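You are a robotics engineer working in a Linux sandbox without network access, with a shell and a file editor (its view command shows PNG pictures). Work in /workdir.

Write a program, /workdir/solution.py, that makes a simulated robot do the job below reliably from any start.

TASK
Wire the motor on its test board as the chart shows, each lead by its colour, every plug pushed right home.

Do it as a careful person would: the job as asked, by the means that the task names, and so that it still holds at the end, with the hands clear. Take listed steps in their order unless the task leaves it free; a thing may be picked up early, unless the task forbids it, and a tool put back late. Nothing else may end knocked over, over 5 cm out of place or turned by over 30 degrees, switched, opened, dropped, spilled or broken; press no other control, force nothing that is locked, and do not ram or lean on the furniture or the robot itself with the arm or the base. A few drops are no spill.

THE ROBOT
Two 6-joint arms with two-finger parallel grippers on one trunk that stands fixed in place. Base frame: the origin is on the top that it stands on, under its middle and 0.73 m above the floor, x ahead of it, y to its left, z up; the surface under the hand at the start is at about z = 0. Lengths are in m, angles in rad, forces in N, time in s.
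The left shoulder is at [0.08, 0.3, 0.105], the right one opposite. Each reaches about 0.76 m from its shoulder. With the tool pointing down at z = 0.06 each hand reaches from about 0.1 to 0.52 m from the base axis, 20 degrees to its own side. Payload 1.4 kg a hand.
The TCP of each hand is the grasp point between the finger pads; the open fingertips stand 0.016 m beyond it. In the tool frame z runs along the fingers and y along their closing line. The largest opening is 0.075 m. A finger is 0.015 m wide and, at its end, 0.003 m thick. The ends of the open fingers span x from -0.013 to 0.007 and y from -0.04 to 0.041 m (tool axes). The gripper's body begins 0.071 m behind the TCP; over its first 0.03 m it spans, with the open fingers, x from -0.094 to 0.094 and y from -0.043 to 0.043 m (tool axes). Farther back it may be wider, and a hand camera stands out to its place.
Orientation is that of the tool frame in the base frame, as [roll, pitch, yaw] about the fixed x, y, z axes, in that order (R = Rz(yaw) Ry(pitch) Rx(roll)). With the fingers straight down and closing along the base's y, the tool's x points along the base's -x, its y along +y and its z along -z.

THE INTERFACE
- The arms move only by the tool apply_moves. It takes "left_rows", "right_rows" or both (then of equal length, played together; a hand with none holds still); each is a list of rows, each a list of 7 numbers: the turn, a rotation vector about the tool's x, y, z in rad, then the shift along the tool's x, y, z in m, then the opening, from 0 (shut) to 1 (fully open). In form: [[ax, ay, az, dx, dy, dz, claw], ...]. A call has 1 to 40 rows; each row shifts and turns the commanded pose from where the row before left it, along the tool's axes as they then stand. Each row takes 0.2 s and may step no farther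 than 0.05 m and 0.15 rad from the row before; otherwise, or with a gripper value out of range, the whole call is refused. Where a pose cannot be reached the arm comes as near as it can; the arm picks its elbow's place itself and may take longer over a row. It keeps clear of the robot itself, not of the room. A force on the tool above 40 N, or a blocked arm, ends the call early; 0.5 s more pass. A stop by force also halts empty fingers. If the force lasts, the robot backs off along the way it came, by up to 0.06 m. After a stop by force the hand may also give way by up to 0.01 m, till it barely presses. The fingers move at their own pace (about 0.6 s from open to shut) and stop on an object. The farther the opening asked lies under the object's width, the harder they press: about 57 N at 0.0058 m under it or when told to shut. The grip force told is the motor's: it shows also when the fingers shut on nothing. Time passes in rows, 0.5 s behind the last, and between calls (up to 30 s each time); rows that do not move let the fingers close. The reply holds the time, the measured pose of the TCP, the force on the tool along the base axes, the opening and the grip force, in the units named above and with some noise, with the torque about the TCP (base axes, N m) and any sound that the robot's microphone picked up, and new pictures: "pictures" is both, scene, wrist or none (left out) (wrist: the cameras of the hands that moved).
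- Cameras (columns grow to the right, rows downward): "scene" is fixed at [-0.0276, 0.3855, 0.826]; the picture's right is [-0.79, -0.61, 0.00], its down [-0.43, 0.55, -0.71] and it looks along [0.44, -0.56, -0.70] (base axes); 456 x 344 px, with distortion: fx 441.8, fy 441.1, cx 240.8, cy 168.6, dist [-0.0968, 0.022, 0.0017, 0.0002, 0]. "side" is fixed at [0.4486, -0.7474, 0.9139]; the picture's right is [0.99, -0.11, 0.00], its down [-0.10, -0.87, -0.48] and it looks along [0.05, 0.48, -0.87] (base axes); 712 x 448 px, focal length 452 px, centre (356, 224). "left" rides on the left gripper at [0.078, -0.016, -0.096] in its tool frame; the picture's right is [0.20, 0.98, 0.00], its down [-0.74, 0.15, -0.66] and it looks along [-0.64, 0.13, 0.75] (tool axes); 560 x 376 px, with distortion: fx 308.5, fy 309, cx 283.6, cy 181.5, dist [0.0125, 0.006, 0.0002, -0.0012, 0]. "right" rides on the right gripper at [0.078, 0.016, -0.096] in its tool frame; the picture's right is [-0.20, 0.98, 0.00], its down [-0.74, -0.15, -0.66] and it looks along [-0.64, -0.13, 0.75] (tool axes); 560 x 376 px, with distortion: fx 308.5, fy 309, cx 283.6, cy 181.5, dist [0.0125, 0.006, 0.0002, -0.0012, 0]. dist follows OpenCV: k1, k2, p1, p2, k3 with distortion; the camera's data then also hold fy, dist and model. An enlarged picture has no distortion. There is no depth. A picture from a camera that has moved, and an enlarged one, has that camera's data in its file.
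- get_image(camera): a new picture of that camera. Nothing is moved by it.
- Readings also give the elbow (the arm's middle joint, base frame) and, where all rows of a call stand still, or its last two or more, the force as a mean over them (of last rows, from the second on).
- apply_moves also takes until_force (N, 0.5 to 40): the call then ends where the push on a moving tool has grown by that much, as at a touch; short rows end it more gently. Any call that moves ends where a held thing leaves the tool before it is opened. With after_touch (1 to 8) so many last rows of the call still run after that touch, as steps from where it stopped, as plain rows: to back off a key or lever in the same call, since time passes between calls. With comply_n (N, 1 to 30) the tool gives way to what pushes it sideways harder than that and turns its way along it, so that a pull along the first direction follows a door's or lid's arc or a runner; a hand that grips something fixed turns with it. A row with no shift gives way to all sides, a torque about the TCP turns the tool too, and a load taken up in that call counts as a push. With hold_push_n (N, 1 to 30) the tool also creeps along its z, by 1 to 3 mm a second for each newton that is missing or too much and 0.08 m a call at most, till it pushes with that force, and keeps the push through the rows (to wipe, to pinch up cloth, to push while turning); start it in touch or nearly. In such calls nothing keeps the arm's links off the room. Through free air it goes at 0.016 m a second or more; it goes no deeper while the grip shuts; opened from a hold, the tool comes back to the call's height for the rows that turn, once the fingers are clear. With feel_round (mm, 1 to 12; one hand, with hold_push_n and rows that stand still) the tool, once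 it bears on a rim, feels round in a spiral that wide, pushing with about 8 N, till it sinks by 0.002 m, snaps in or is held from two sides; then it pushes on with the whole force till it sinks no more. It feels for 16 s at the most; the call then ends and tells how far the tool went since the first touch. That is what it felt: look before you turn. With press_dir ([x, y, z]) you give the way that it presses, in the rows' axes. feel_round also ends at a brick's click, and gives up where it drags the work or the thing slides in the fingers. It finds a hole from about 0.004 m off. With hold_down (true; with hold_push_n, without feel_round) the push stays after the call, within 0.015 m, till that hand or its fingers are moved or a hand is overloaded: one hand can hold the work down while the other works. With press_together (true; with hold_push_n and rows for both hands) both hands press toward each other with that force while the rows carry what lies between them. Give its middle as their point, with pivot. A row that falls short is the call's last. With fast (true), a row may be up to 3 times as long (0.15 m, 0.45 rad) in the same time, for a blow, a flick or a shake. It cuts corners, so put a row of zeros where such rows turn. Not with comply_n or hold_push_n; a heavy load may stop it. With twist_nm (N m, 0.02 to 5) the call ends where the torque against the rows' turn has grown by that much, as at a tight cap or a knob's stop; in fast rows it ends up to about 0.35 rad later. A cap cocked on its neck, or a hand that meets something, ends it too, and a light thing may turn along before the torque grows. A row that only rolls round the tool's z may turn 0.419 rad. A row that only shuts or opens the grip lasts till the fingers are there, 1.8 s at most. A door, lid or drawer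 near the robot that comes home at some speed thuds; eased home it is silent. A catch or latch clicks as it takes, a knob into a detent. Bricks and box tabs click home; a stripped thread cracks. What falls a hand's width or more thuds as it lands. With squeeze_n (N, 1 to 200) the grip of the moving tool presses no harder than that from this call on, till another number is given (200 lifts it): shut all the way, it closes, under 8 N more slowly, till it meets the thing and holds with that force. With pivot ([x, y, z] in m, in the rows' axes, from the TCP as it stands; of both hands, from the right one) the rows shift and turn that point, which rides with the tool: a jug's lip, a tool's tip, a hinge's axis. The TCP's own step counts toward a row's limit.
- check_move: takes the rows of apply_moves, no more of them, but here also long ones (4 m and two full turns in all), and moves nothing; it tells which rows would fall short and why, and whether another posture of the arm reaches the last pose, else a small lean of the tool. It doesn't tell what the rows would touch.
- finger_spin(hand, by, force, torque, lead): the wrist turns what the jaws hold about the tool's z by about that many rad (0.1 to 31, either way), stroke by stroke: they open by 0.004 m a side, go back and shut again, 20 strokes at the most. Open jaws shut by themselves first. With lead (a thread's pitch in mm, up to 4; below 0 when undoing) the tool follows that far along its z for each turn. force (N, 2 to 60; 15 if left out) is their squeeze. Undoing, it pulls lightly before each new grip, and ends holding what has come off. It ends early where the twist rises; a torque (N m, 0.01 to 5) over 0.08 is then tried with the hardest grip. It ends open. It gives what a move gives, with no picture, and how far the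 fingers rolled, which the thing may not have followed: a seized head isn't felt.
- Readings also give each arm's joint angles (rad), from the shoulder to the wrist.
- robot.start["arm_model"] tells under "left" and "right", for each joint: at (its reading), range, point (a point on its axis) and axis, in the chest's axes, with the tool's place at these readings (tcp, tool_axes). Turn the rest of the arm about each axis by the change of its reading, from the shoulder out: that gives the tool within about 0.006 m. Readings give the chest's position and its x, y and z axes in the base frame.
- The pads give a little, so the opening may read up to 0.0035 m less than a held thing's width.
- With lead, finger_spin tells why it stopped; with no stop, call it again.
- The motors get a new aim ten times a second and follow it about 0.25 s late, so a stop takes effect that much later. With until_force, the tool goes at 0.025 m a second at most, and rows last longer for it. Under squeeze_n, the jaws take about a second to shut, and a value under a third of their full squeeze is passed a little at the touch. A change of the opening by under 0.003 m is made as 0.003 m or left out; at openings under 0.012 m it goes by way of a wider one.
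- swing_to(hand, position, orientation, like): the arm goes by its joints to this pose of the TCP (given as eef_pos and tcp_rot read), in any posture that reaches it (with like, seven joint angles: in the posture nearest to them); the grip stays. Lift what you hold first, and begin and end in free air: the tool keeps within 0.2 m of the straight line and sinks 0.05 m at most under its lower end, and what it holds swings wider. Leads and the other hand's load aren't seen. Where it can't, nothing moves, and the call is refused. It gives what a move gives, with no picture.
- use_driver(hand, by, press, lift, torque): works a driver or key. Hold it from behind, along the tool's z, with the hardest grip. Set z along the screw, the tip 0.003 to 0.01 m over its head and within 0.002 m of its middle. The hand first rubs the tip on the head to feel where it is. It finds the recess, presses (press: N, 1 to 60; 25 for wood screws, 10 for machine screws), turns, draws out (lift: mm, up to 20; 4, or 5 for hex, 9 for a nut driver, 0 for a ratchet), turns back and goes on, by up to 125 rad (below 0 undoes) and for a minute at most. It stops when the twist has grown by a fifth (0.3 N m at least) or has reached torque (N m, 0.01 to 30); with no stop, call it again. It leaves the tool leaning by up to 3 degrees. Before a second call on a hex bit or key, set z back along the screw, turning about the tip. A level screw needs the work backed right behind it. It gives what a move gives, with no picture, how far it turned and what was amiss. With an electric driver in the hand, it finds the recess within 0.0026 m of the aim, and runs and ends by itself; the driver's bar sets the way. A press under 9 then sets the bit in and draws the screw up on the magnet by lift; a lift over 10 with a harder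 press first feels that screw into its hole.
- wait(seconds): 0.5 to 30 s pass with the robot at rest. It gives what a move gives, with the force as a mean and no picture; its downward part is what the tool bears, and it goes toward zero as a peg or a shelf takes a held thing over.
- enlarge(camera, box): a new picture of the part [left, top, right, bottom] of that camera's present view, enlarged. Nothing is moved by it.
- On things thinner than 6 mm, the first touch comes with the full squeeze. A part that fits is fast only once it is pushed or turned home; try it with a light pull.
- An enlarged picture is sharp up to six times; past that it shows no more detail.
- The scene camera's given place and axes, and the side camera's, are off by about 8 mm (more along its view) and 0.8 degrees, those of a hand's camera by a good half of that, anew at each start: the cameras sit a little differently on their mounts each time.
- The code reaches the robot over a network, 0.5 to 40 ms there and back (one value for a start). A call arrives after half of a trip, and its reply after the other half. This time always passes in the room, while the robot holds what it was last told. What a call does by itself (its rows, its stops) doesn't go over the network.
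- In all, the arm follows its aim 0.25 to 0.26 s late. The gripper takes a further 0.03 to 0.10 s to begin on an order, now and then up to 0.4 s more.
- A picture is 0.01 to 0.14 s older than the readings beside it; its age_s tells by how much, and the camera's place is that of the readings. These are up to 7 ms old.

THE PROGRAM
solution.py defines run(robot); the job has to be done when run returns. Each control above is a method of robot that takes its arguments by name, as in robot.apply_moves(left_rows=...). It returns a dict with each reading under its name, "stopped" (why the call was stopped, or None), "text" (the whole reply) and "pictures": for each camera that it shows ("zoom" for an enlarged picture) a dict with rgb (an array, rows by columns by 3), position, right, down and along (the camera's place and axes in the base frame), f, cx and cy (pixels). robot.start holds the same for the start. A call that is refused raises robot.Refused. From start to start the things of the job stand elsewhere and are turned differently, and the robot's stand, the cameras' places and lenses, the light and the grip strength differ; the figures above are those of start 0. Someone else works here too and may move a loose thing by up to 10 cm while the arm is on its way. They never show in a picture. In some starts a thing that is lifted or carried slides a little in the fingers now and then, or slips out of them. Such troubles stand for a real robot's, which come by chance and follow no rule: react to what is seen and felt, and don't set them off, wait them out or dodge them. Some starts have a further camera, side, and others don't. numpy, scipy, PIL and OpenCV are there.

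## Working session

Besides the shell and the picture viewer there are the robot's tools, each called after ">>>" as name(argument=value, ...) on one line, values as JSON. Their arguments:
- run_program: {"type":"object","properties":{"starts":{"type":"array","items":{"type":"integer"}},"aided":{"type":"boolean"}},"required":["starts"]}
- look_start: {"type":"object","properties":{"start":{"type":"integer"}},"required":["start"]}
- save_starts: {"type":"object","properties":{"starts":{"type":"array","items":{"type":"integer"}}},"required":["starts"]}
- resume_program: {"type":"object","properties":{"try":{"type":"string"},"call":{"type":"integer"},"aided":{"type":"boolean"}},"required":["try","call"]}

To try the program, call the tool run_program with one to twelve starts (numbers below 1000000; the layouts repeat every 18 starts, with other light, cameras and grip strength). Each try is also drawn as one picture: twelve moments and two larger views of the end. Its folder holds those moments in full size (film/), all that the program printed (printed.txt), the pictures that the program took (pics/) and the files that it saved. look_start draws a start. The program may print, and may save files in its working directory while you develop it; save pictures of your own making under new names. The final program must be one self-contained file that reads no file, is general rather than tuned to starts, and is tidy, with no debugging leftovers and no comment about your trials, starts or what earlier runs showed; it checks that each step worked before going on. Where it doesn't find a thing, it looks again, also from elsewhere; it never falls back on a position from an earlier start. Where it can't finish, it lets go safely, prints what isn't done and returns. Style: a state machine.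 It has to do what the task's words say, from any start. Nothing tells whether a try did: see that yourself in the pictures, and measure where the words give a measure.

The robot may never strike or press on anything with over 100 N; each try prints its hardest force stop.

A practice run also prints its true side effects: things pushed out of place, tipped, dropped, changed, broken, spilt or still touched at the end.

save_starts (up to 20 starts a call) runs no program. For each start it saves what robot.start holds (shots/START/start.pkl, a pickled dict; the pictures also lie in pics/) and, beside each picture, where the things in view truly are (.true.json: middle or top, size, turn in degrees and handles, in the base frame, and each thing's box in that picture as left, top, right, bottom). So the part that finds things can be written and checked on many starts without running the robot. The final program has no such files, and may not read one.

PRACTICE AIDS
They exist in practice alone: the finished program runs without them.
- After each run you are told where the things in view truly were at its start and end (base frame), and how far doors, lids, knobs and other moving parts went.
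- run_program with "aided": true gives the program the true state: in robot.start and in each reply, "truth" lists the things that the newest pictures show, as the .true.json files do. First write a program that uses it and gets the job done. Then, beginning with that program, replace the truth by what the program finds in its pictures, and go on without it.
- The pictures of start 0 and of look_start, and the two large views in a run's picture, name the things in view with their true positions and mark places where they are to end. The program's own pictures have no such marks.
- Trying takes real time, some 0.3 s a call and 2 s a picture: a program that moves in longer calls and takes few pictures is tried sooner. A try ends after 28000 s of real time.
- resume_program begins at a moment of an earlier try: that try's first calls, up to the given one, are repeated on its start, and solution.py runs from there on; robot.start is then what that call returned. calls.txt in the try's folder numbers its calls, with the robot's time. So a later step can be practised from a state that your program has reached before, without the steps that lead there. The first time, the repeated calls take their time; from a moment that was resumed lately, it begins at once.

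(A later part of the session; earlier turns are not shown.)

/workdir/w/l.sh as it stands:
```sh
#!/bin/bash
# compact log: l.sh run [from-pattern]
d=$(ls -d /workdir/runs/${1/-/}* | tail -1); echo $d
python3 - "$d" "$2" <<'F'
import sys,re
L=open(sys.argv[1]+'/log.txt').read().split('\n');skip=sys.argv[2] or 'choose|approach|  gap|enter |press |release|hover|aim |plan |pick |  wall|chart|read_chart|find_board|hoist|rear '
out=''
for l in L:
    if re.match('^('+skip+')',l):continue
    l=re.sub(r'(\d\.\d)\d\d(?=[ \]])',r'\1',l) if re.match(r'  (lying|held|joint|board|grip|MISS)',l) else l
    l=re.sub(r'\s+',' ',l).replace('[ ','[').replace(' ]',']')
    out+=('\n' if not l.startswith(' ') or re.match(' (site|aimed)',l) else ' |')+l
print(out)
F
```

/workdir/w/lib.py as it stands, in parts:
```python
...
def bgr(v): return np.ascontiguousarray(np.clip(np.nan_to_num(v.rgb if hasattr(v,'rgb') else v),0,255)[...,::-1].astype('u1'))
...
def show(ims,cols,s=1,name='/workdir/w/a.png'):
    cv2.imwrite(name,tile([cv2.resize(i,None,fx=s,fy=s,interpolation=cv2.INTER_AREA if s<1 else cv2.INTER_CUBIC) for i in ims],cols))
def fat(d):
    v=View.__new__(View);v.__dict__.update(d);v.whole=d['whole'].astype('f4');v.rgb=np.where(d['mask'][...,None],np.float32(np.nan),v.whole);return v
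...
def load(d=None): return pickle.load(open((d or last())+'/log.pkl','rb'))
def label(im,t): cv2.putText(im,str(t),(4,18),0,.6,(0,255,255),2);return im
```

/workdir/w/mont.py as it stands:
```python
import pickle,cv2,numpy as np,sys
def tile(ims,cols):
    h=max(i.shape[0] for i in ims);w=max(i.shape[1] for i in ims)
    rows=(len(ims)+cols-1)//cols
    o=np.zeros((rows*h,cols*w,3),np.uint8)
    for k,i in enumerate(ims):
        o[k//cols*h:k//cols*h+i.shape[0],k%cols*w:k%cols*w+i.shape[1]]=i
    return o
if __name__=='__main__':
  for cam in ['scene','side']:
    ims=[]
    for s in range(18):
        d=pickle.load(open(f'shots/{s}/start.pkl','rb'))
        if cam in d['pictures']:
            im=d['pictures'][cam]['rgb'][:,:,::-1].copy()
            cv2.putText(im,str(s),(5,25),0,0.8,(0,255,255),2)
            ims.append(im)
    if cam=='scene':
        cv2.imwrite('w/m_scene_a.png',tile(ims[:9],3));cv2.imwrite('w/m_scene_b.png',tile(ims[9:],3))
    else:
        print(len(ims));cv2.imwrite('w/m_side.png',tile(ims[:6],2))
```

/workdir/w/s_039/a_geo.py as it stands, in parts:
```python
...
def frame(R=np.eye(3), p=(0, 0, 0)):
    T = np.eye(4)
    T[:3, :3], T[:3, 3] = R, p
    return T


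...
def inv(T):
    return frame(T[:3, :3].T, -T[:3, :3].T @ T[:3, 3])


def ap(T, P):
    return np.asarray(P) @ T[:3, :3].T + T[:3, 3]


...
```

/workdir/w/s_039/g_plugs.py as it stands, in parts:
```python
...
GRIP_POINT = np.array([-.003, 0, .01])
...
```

View /workdir/w/a.png

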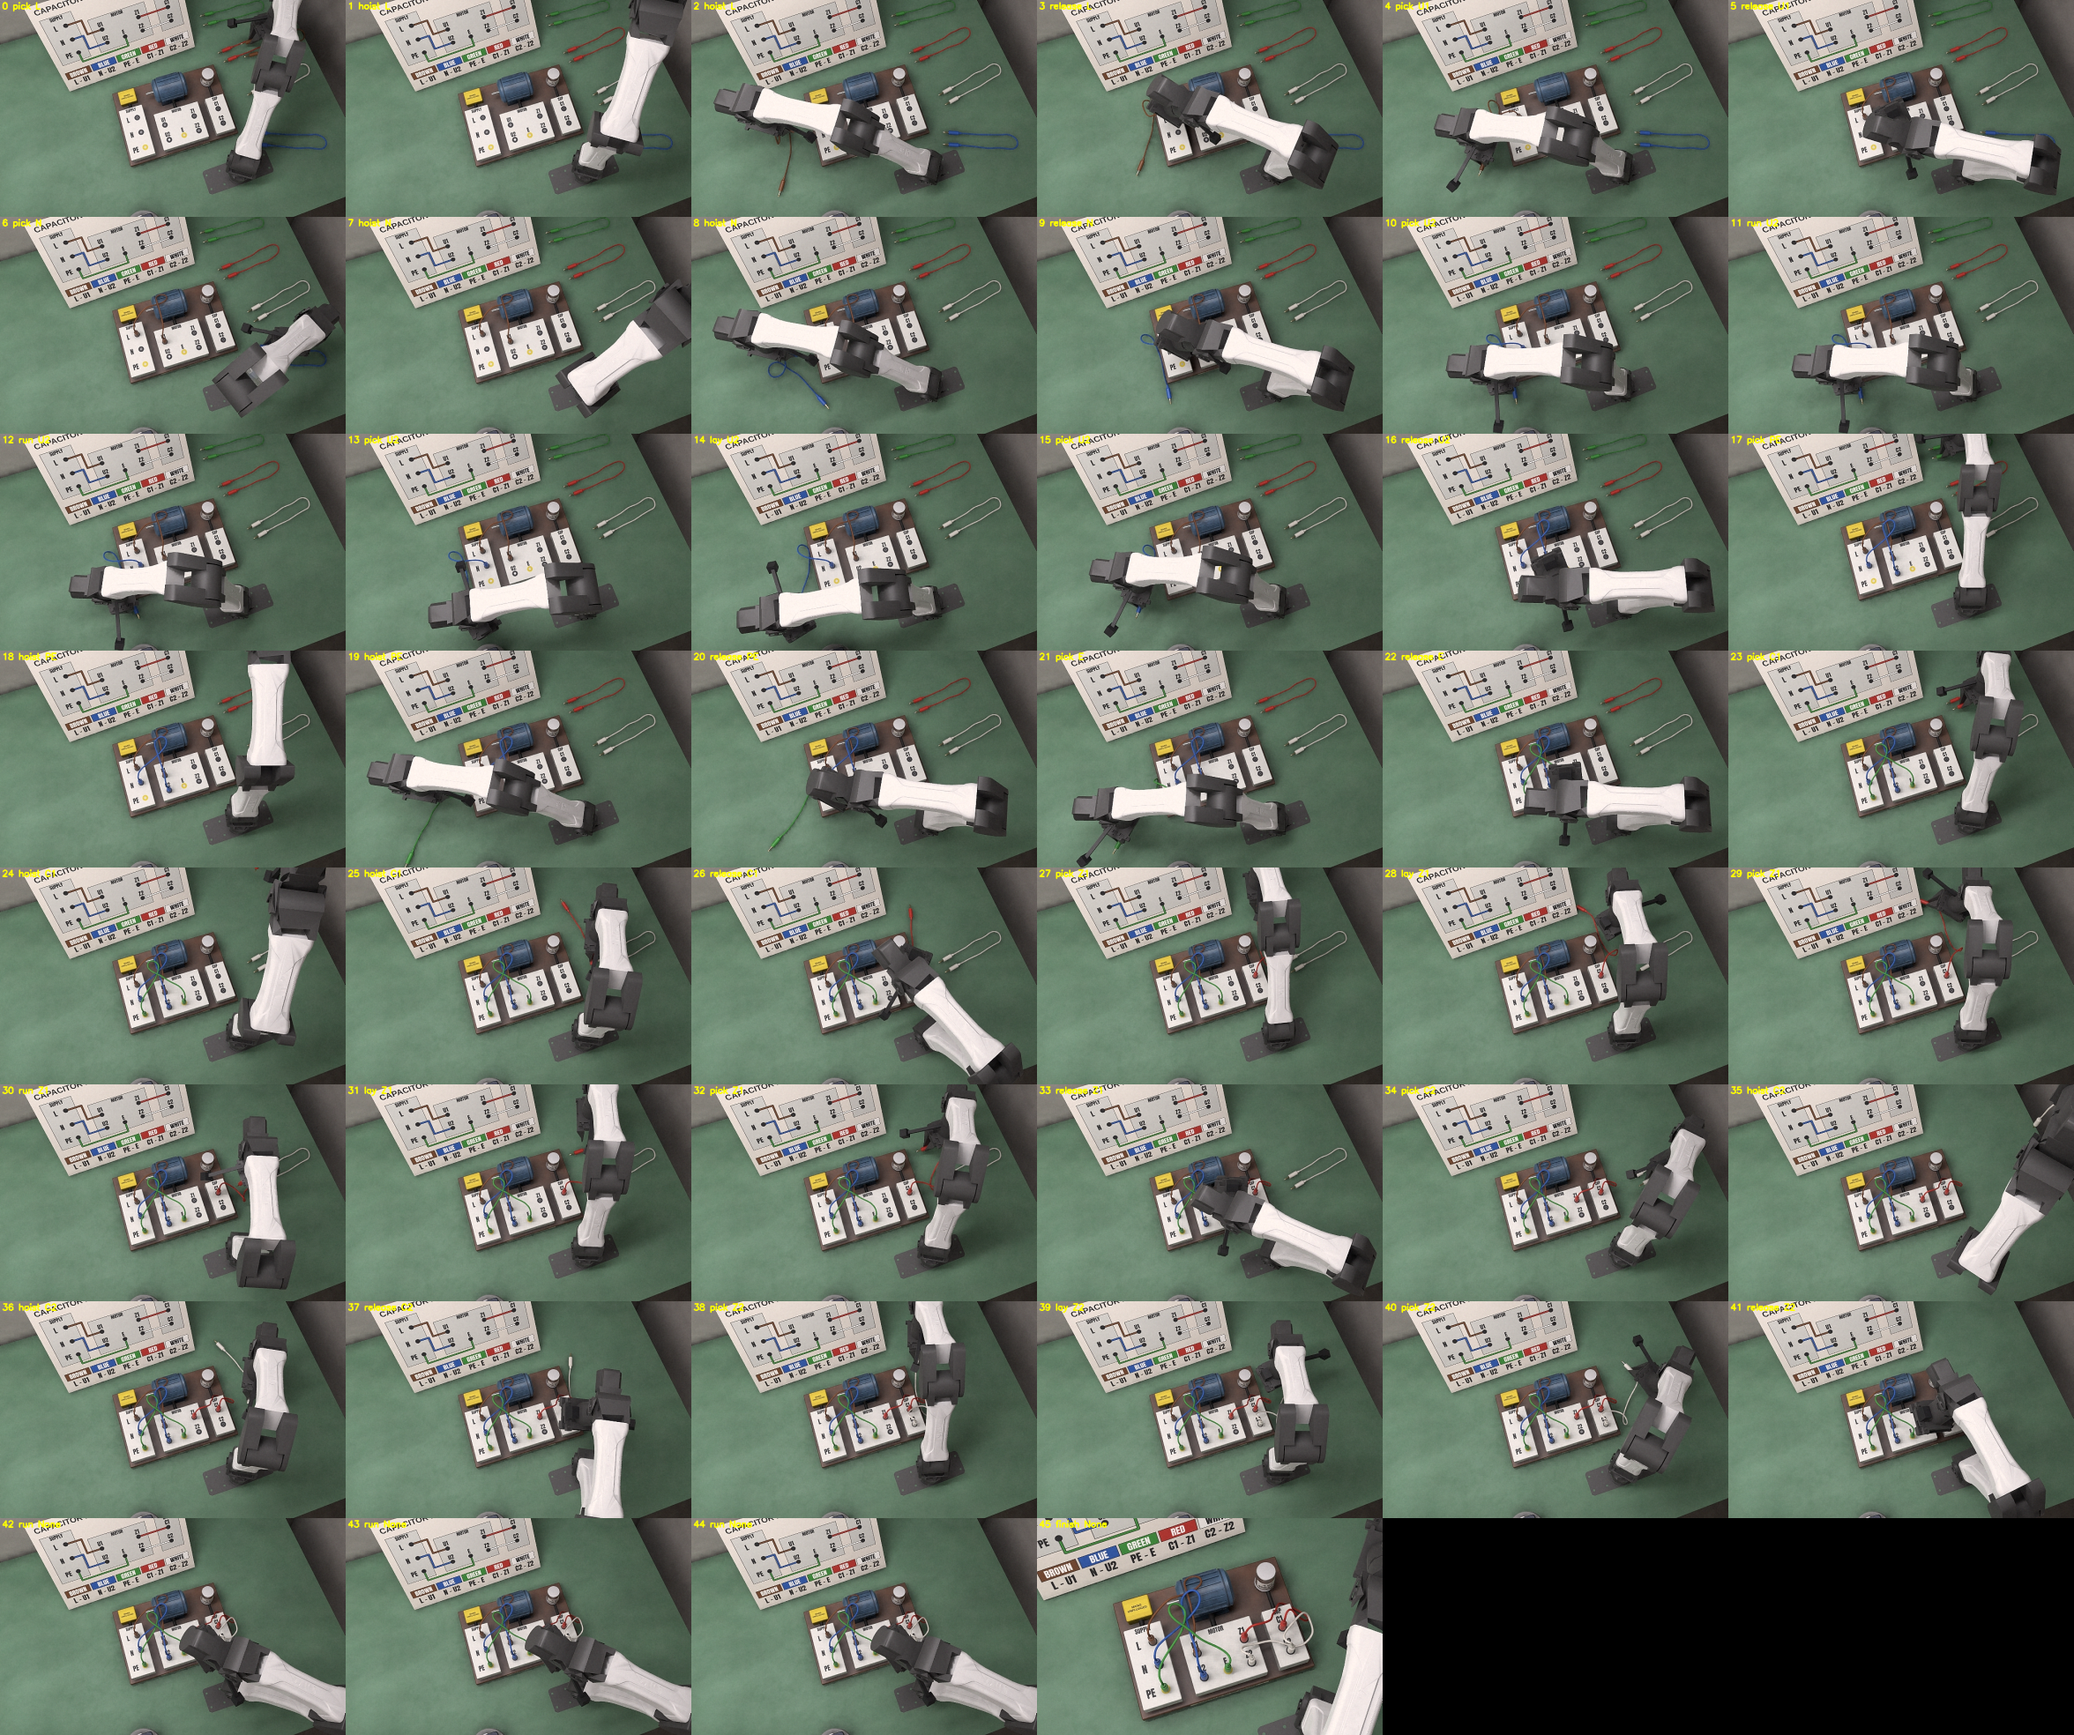

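```bash
cd /workdir; cat w/c2.py; python3 - <<'E'
exec(open('w/lib.py').read())
C,A=pickle.load(open('runs/039_start6/calls.pkl','rb'));R=load('runs/039_start6');B=[r for r in R if 'B' in r][-1]['B']
for n,name,k,odd,r in C:
    if 335<=n<=376:
        T=frame(Rot.from_euler('xyz',r['right_tcp_rot']).as_matrix(),r['right_eef_pos'])
        print(n,name[:5],k.get('right_rows'),(ap(inv(B),ap(T,GRIP_POINT))*1000).round(1),r['right_contact_force'],r['right_finger_gap'],r['right_gripper_force'],str(odd)[:90])
L=[r for r in R if r['tag'] in('lying','picked') and r['socket']=='U2'];ims=[]
for r in L[:8]:ims.append(label(bgr(fat(r['v']).whole),r['tag']))
show(ims,4,.6)
E
```

```text
exec(open('/workdir/w/lib.py').read())
d=glob.glob(f'/workdir/runs/{sys.argv[1]}*')[0]
C,A=pickle.load(open(d+'/calls.pkl','rb'));R=load(d);B=R[[i for i,r in enumerate(R) if 'B' in r][-1]]['B']
for lo,hi in np.reshape([int(x) for x in sys.argv[2:]],(-1,2)):
  for n,name,k,odd,r in C:
    if lo<=n<=hi:
        h='left' if 'left_rows' in k or k.get('hand')=='left' else 'right'
        T=inv(B)@frame(Rot.from_euler('xyz',r[h+'_tcp_rot']).as_matrix(),r[h+'_eef_pos'])
        print(n,k.get(h+'_rows',name),k.get('squeeze_n',''),(ap(T,GRIP_POINT)*1000).round(1),deg(np.arcsin(-T[2,0])).round(1),(np.array(r[h+'_contact_force'])@B[:3,:3]).round(),r[h+'_finger_gap'],r[h+'_gripper_force'],' '.join(odd)[:60])
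  print()
337 apply 9 [-161.6 -130.1   39.8] [-0.7, -1.4, -0.8] 0.0444 0.1 []
341 apply 3 [-160.  -130.4   25.7] [0.2, 0.4, 1.4] 0.0276 0.0 []
343 apply 7 [-159.5 -133.3   19.3] [-3.0, 1.6, 10.4] 0.0276 0.6 []
344 apply 5 [-162.4 -134.3   19.8] [-0.5, -0.2, 10.6] 0.0 41.7 []
346 apply 8 [-162.4 -130.5   55.2] [0.5, 0.5, -0.1] 0.0 41.9 []
350 apply 5 [-162.5 -130.6   55.3] [-0.2, -0.4, -1.0] 0.0279 0.1 []
352 apply 7 [-163.4 -129.5  105. ] [-1.0, 0.5, -1.9] 0.0279 0.1 []
354 apply 15 [-117.2 -149.9  157.5] [0.9, 1.2, 0.7] 0.015 0.0 []
357 apply 19 [-169.6 -132.6   70.8] [-0.3, 0.2, 0.3] 0.045 0.1 []
361 apply 7 [-162.4 -132.1   38.6] [0.7, 1.4, 0.1] 0.045 0.1 []
365 apply 2 [-160.1 -131.2   25.8] [-0.3, 2.2, -0.8] 0.0279 0.1 []
367 apply 3 [-160.3 -128.9   25.3] [-0.4, 0.7, -0.9] 0.0279 0.0 []
369 apply 3 [-161.5 -130.3   25.3] [-0.8, 0.5, 0.6] 0.0279 0.0 []
371 apply 8 [-160.5 -134.2   18.3] [-2.8, -0.1, 9.7] 0.0279 0.3 []
372 apply 5 [-162.9 -133.7    9.8] [0.0, -0.3, 3.1] 0.0 42.4 []
374 swing None [-162.9 -134.     9.9] [0.6, 0.4, 0.4] 0.0 42.0 []
375 apply 5 [-174.6 -131.5   10.8] [-0.3, 2.3, 0.1] 0.0279 0.1 []
```

View /workdir/w/a.png

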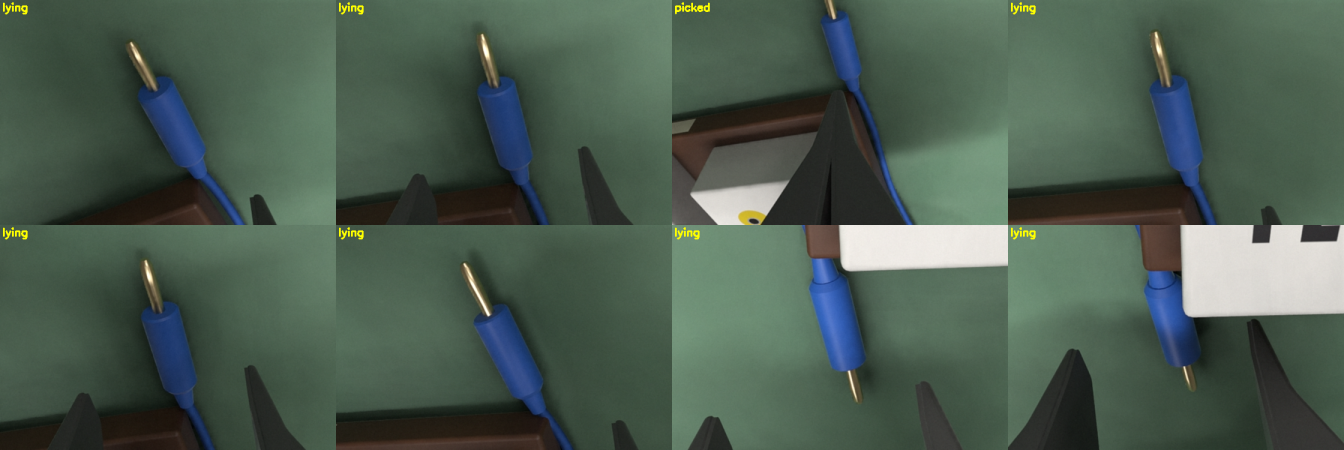

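```bash
cd /workdir; bash w/l.sh 039_start9 | sed -n '/seek brown U1/,/seek blue N/p;/seek green PE/,/seek red C1/p;/seek red Z1/,$p' | cut -c1-620 | grep -v '^ site'
```

```text
seek brown U1 call 140 | plan left [-0.16 0.072 0.024] 52 1.29 -1 [0. 0. 0.] | lying True [21.7 -87.19 0.] 155 1.34 fit [-1.3 -1.2 1.88] [0.6 -1.5] 0.28
TROUBLE the plug is not where it was
seek brown U1 call 148 | plan left [-0.155 0.061 0.024] 27 1.27 -1 [-12. -10. 35.] | lying True [8.3 -67.2 0.] 6 1.43 fit [-7.54 26.13 11.5] [-1.3 -19.6] 0.29
TROUBLE the plug is not where it was
seek brown U1 call 156 | plan left [-0.349 0.068 0.006] -178 1.6 1 [0. 0. -5.] | lying True [1.7 3.0 0.] 0 1.7 fit [-0.4 -0.1 -0.4] [0.9 -7.6] 0.7 | lying True [0.3 -0.1 0.4] -1 1.71 fit [-1.0 1.3 1.5] [0.9 -6.8] 0.6 | grip 0.0105 [-2.1 -0.1 6.5] 78
 aimed 0.5 [-0.3 0.1 -3.4 0. -0.3 -0.2] | entry [0.3 -0.2 -0.7] [0.4 -0.1 -0.5] [0.4 -0.1 -0.5] [0.6 0.2 -0.5] 8N [1.1 -0.2 1. -0.1 -0.5 0.2] | board [-1.1 0.2 -1.0] [0.2 0.4 0.1] 8 10 8 10 10 10 10 10 6 0 | held [9.2 0.1 43.2] [26.1 0.5] 0.88 | joint [9.1 0.1 43.5] [26.5 0.5] 0.92 | MISS [0.3 -0.8 -1.1] [-0.2 -0.6 0.1] | board [-0.6 1.0 -0.2] [0.2 0.3 0.2] 8 10 4 10 5 5 10 5 8 0
 aimed 0.6 [-0.4 -0.4 -3.5 0.1 -0.1 0.1] | entry [0.8 -0.1 -0.7] [0.5 -0.6 -0.2] [0.9 0.2 -0.1] [0.4 -0.8 -0.1] 8N [1.7 -0.9 9.5 -0.5 -1. 0.1] | press 15:11.4/12.7 18:13.2/15.6 21:17.8/16.4* 24:19.6/18.2 [5.2 -2.5 19.6 -1.1 -2. 0.2] | board [-0.7 0.4 -0.3] [0.1 0.2 0.0] 8 10 0 6 0 0 10 0 10 0 | out U1 0.9 0.69
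seek blue N call 286 | plan left [0.232 -0.129 0.006] 142 1.61 1 [0. 0. -5.] | lying True [-4.4 -2.4 0.] -1 1.72 fit [1.1 1.5 1.3] [0.03 -0.4] 0.79 | lying True [-2.6 -1.0 -1.3] 0 1.76 fit [1.6 1.4 1.4] [0.0 -0.3] 0.78 | grip 0.0105 [-2.9 1.6 9.8] 85 | spot [-0.34 0.04 0.]
seek green PE call 483 | plan right [0.321 0.184 0.006] 145 1.39 1 [12. 0. -15.]
cal right 9 0.78 True [0.423 -0.032 -1.064 -1.261 0.925 -1.398] [0.33 0.135] -84.39550913094914 | lying True [13.2 -2.0 -0.] 3 1.69 fit [-1.1 -1.96 -6.7] [-0.5 -0.2] 0.79 | lying True [0.6 2.73 6.7] 1 1.74 fit [0.4 1.9 4.9] [-1.8 14.9] 0.45 | grip 0.0105 [-0.1 0.4 5.1] 80 | spot [0.28 0. 0.]
lay green PE call 566 | laid [0.24 -0.15 0.006] 0
seek green PE call 575 | plan left [0.239 -0.153 0.006] -161 1.62 1 [0. 0. 0.] | lying True [-0.4 -2.0 0.] -1 1.75 fit [-1.2 1.8 2.2] [-0.4 -2.1] 0.8 | lying True [0.7 -0.3 -2.2] -1 1.74 fit [-1.5 0.7 2.1] [0.8 -1.5] 0.77 | grip 0.0105 [-3.4 2.1 8.8] 88 | spot [-0.34 0.04 0.]
 aimed 0.6 [-0.2 0. -2.3 0.1 -0.3 -0.6] | entry [0.1 0.5 2.7] 8N [1.2 0.5 5.8 0.1 -0.1 0.3] | board [-0.7 -0.3 0.7] [0.1 0.2 -0.2] 8 8 10 0 8 0 0 0 0 0 | held [16.5 0.3 39.0] [37.6 0.2] 0.9 | joint [16.5 0.3 39.06] [37.5 0.3] 0.99 | MISS [3.3 0.1 3.6] [7.7 -1.2 -5.9] | board [-0.3 -0.3 1.1] [0.0 0.2 -0.0] 8 8 10 2 2 0 0 0 0 0
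 aimed 0.6 [-0.4 0. -2.9 -0.1 -0.5 0.2] | entry [0.4 0.4 3.1] 8N [1.6 0.3 5.9 0. 0.1 -0.2] | board [-0.5 -0.3 0.8] [0.2 0.1 -0.03] 8 8 10 2 8 0 0 0 0 0 | held [16.5 0.3 39.1] [37.6 0.21] 0.92 | joint [16.5 0.3 39.1] [37.6 0.2] 0.98 | MISS [3.3 0.1 3.9] [7.91 -1.28 -6.09] | board [-0.2 -0.1 0.5] [0.2 0.1 -0.0] 8 8 10 2 2 0 0 0 0 0
 aimed 0.7 [-0. 0.3 -3.1 -0.8 -0.1 0.] | entry [0.6 -1.8 2.6] 8N [2. -1.1 9.3 -0.1 -0.4 0.1] | press 15:11.4/9.6 18:12.8/10.9 21:14.1/12.9 24:18.7/12.7* 27:19.0/16.9 [5.3 -2.3 19. -0.5 -1.5 0.1] | board [-0.1 -0.02 1.1] [0.1 0.1 -0.0] 8 8 8 4 0 0 0 0 0 0 | out PE 0.4 0.72
seek green E call 731 | plan left [-0.35 0.005 0.006] 142 1.57 -1 [0. 0. -5.] | lying True [-1.46 -1.3 0.] 3 1.66 fit [0.3 1.6 -0.6] [-1.2 0.1] 0.79 | lying True [0.7 -1.4 0.6] 3 1.76 fit [0.3 1.7 -1.62] [-2.8 0.8] 0.74 | grip 0.0105 [-2.9 -4.06 10.6] -96
lay green E call 751 | laid [-0.24 0.03 0.006] 0
seek green E call 761 | plan left [-0.241 0.047 0.006] 49 1.6 1 [0. 0. -25.] | lying False [0. 0. 0.] 0 1.6 fit [-0.0 2.3 -1.5] [0.4 -0.7] 0.7 | lying False [0. 0. 0.] 0 0.7 fit [1.0 -0.9 0.4] [-0.4 -1.3] 0.69 | grip 0.0103 [-3.3 4.0 10.3] 64
 aimed 0.5 [0.1 0.2 -2.1 -0.4 -0.2 0.5] | entry [-1. 1.6 1.9] [-0.9 1.1 2.5] [-0.9 1. 2.8] 8N [-0.5 -0.1 9.6 -0. -0.4 0.] | press 15:10.5/14.4 18:11.6/15.7 21:14.4/18.0 24:15.6/20.1 27:17.0/21.2 30:17.9/22.5 33:18.5/25.5 36:18.9/30.2 [3.2 -5.3 18.9 -1.4 -1.5 0.] | pull 6 [-0.3 1.9 10.9 0.3 -0.5 0.2] | pull 9 [-0.3 1.9 9. 0.5 -0.5 0.2] | pull 12 [-7.6 10.4 -6.3 2.9 1.6 0.4] | held [17.8 0.36 48.9] [31.0 -0.0] 1.04 | board [-0.8 0.0 0.1] [-0.1 0.4 -0.0] 0 0 0 4 0 10 10 10 0 10
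 aimed 0.4 [0. -0.2 -2.8 -0.3 -0.1 0.4] | entry [-0.8 -0.2 2.9] 8N [-0.2 -0.9 6. -0.1 0.3 -0.] | press 15:12.3/8.0 18:13.6/10.7 21:14.5/13.8 24:19.6/13.9* 27:21.5/16.8 [1.7 -4.6 21.5 -1.3 -0.6 -0.5] | board [0.1 0.7 0.0] [-0.2 0.3 0.2] 0 0 0 4 0 7 10 10 8 10 | out E 0.3 0.71
seek red C1 call 894 | plan left [0.322 0.022 0.006] 159 1.67 1 [0. -5. 35.] | lying True [2.1 2.8 0.] 1 1.75 fit [0.5 -1.6 -1.82] [1.2 -0.0] 0.67 | lying True [-3.3 0.8 1.82] -1 1.71 fit [0.3 -3.1 -2.3] [1.0 -0.1] 0.71 | grip 0.0103 [-6.4 1.3 16.8] 124 | spot [0.3 0.08 0.]
seek red Z1 call 1030 | plan left [0.232 0.137 0.006] 67 1.57 -1 [0. 0. 30.] | lying True [-1.9 -3.0 0.] 1 1.56 fit [1.4 -0.2 -2.2] [0.17 -0.7] 0.73 | lying True [0.8 0.4 2.2] -4 1.52 fit [3.2 -0.3 -3.1] [1.3 -0.4] 0.73 | grip 0.0 [-4.4 0.1 13.53] -60
TROUBLE the grip missed the plug
drop red Z1 call 1055
seek red Z1 call 1058 | plan right [0.259 0.15 0.006] 55 1.44 -1 [0. 15. -5.] | lying True [1.0 -2.27 0.] -1 1.66 fit [2.3 -1.1 -3.83] [0.9 -1.0] 0.79 | lying True [2.7 0.2 3.83] -1 1.71 fit [-1.3 1.3 -1.7] [0.75 0.5] 0.71 | lying True [1.1 -2.1 1.7] -3 1.73 fit [-0.4 -0.1 -2.4] [-0.2 5.44] 0.64 | grip 0.0105 [-0.0 -6.9 12.4] 93
lay red Z1 call 1092 | laid [0.18 -0.18 0.006] 5
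seek red Z1 call 1103 | plan left [0.188 -0.178 0.006] -127 1.62 1 [0. 0. -5.] | lying True [-4.0 4.3 -0.] 1 1.66 fit [0.14 -0.0 2.6] [0.4 1.4] 0.76 | lying True [1.5 -3.2 -2.6] -2 1.71 fit [-2.9 1.4 3.9] [2.6 1.9] 0.76 | grip 0.0105 [-2.76 2.7 7.5] 87
 aimed 0.6 [0.1 -0.4 -1.9 -0.3 -0.3 0.3] | entry [-1.6 0.5 -0.6] [-1.2 0.3 -0.3] [-0.6 0.7 0.1] [-0.8 0.9 -0.3] 8N [-0.2 0.1 0.7 -0.3 -0.1 -0.2] | board [-1.3 0.7 -1.5] [0.3 0.3 0.1] 0 0 0 3 0 0 7 10 8 10 | held [15.43 0.2 42.5] [32.9 0.4] 1.0 | joint [15.1 0.3 43.1] [33.4 0.2] 1.01 | MISS [-1.5 0.6 0.2] [-2.0 0.7 1.3] | board [-0.87 0.5 -0.7] [0.0 0.3 0.1] 0 0 0 0 0 0 8 4 8 10
 aimed 0.5 [-0.2 0.3 -3. 0.1 -0. 0.5] | entry [-1.9 -0.5 3.5] 8N [-1.1 -1.2 11.5 -0.5 -0.3 -0.1] | press 15:14.2/14.0 18:19.4/14.0* 21:20.5/17.3 [1.4 -3.8 20.5 -1.3 -1.1 -0.3] | board [0.1 1.2 -0.6] [-0.0 0.26 0.3] 0 0 0 0 0 0 5 0 8 10 | out Z1 0.8 0.57
seek white C2 call 1215 | plan left [0.297 -0.058 0.006] -176 1.53 1 [0. -10. 15.] | lying True [2.35 2.5 -0.] 0 1.58 fit [-0.5 2.1 1.3] [1.8 0.8] 0.79 | lying True [-1.8 -0.6 -1.3] 0 1.63 fit [1.0 0.5 -0.0] [0.2 0.78] 0.78 | grip 0.0103 [-4.2 1.12 12.1] 106 | spot [0.34 -0.08 0.]
 aimed 0.6 [0.4 -0.1 -3.5 -0.2 -0.1 0.2] | entry [0. 0.5 0.2] [-0.4 0.1 3.5] 8N [-0.1 -0.9 11.7 -0.8 -0.2 0.3]
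cpu 119.59026898
```

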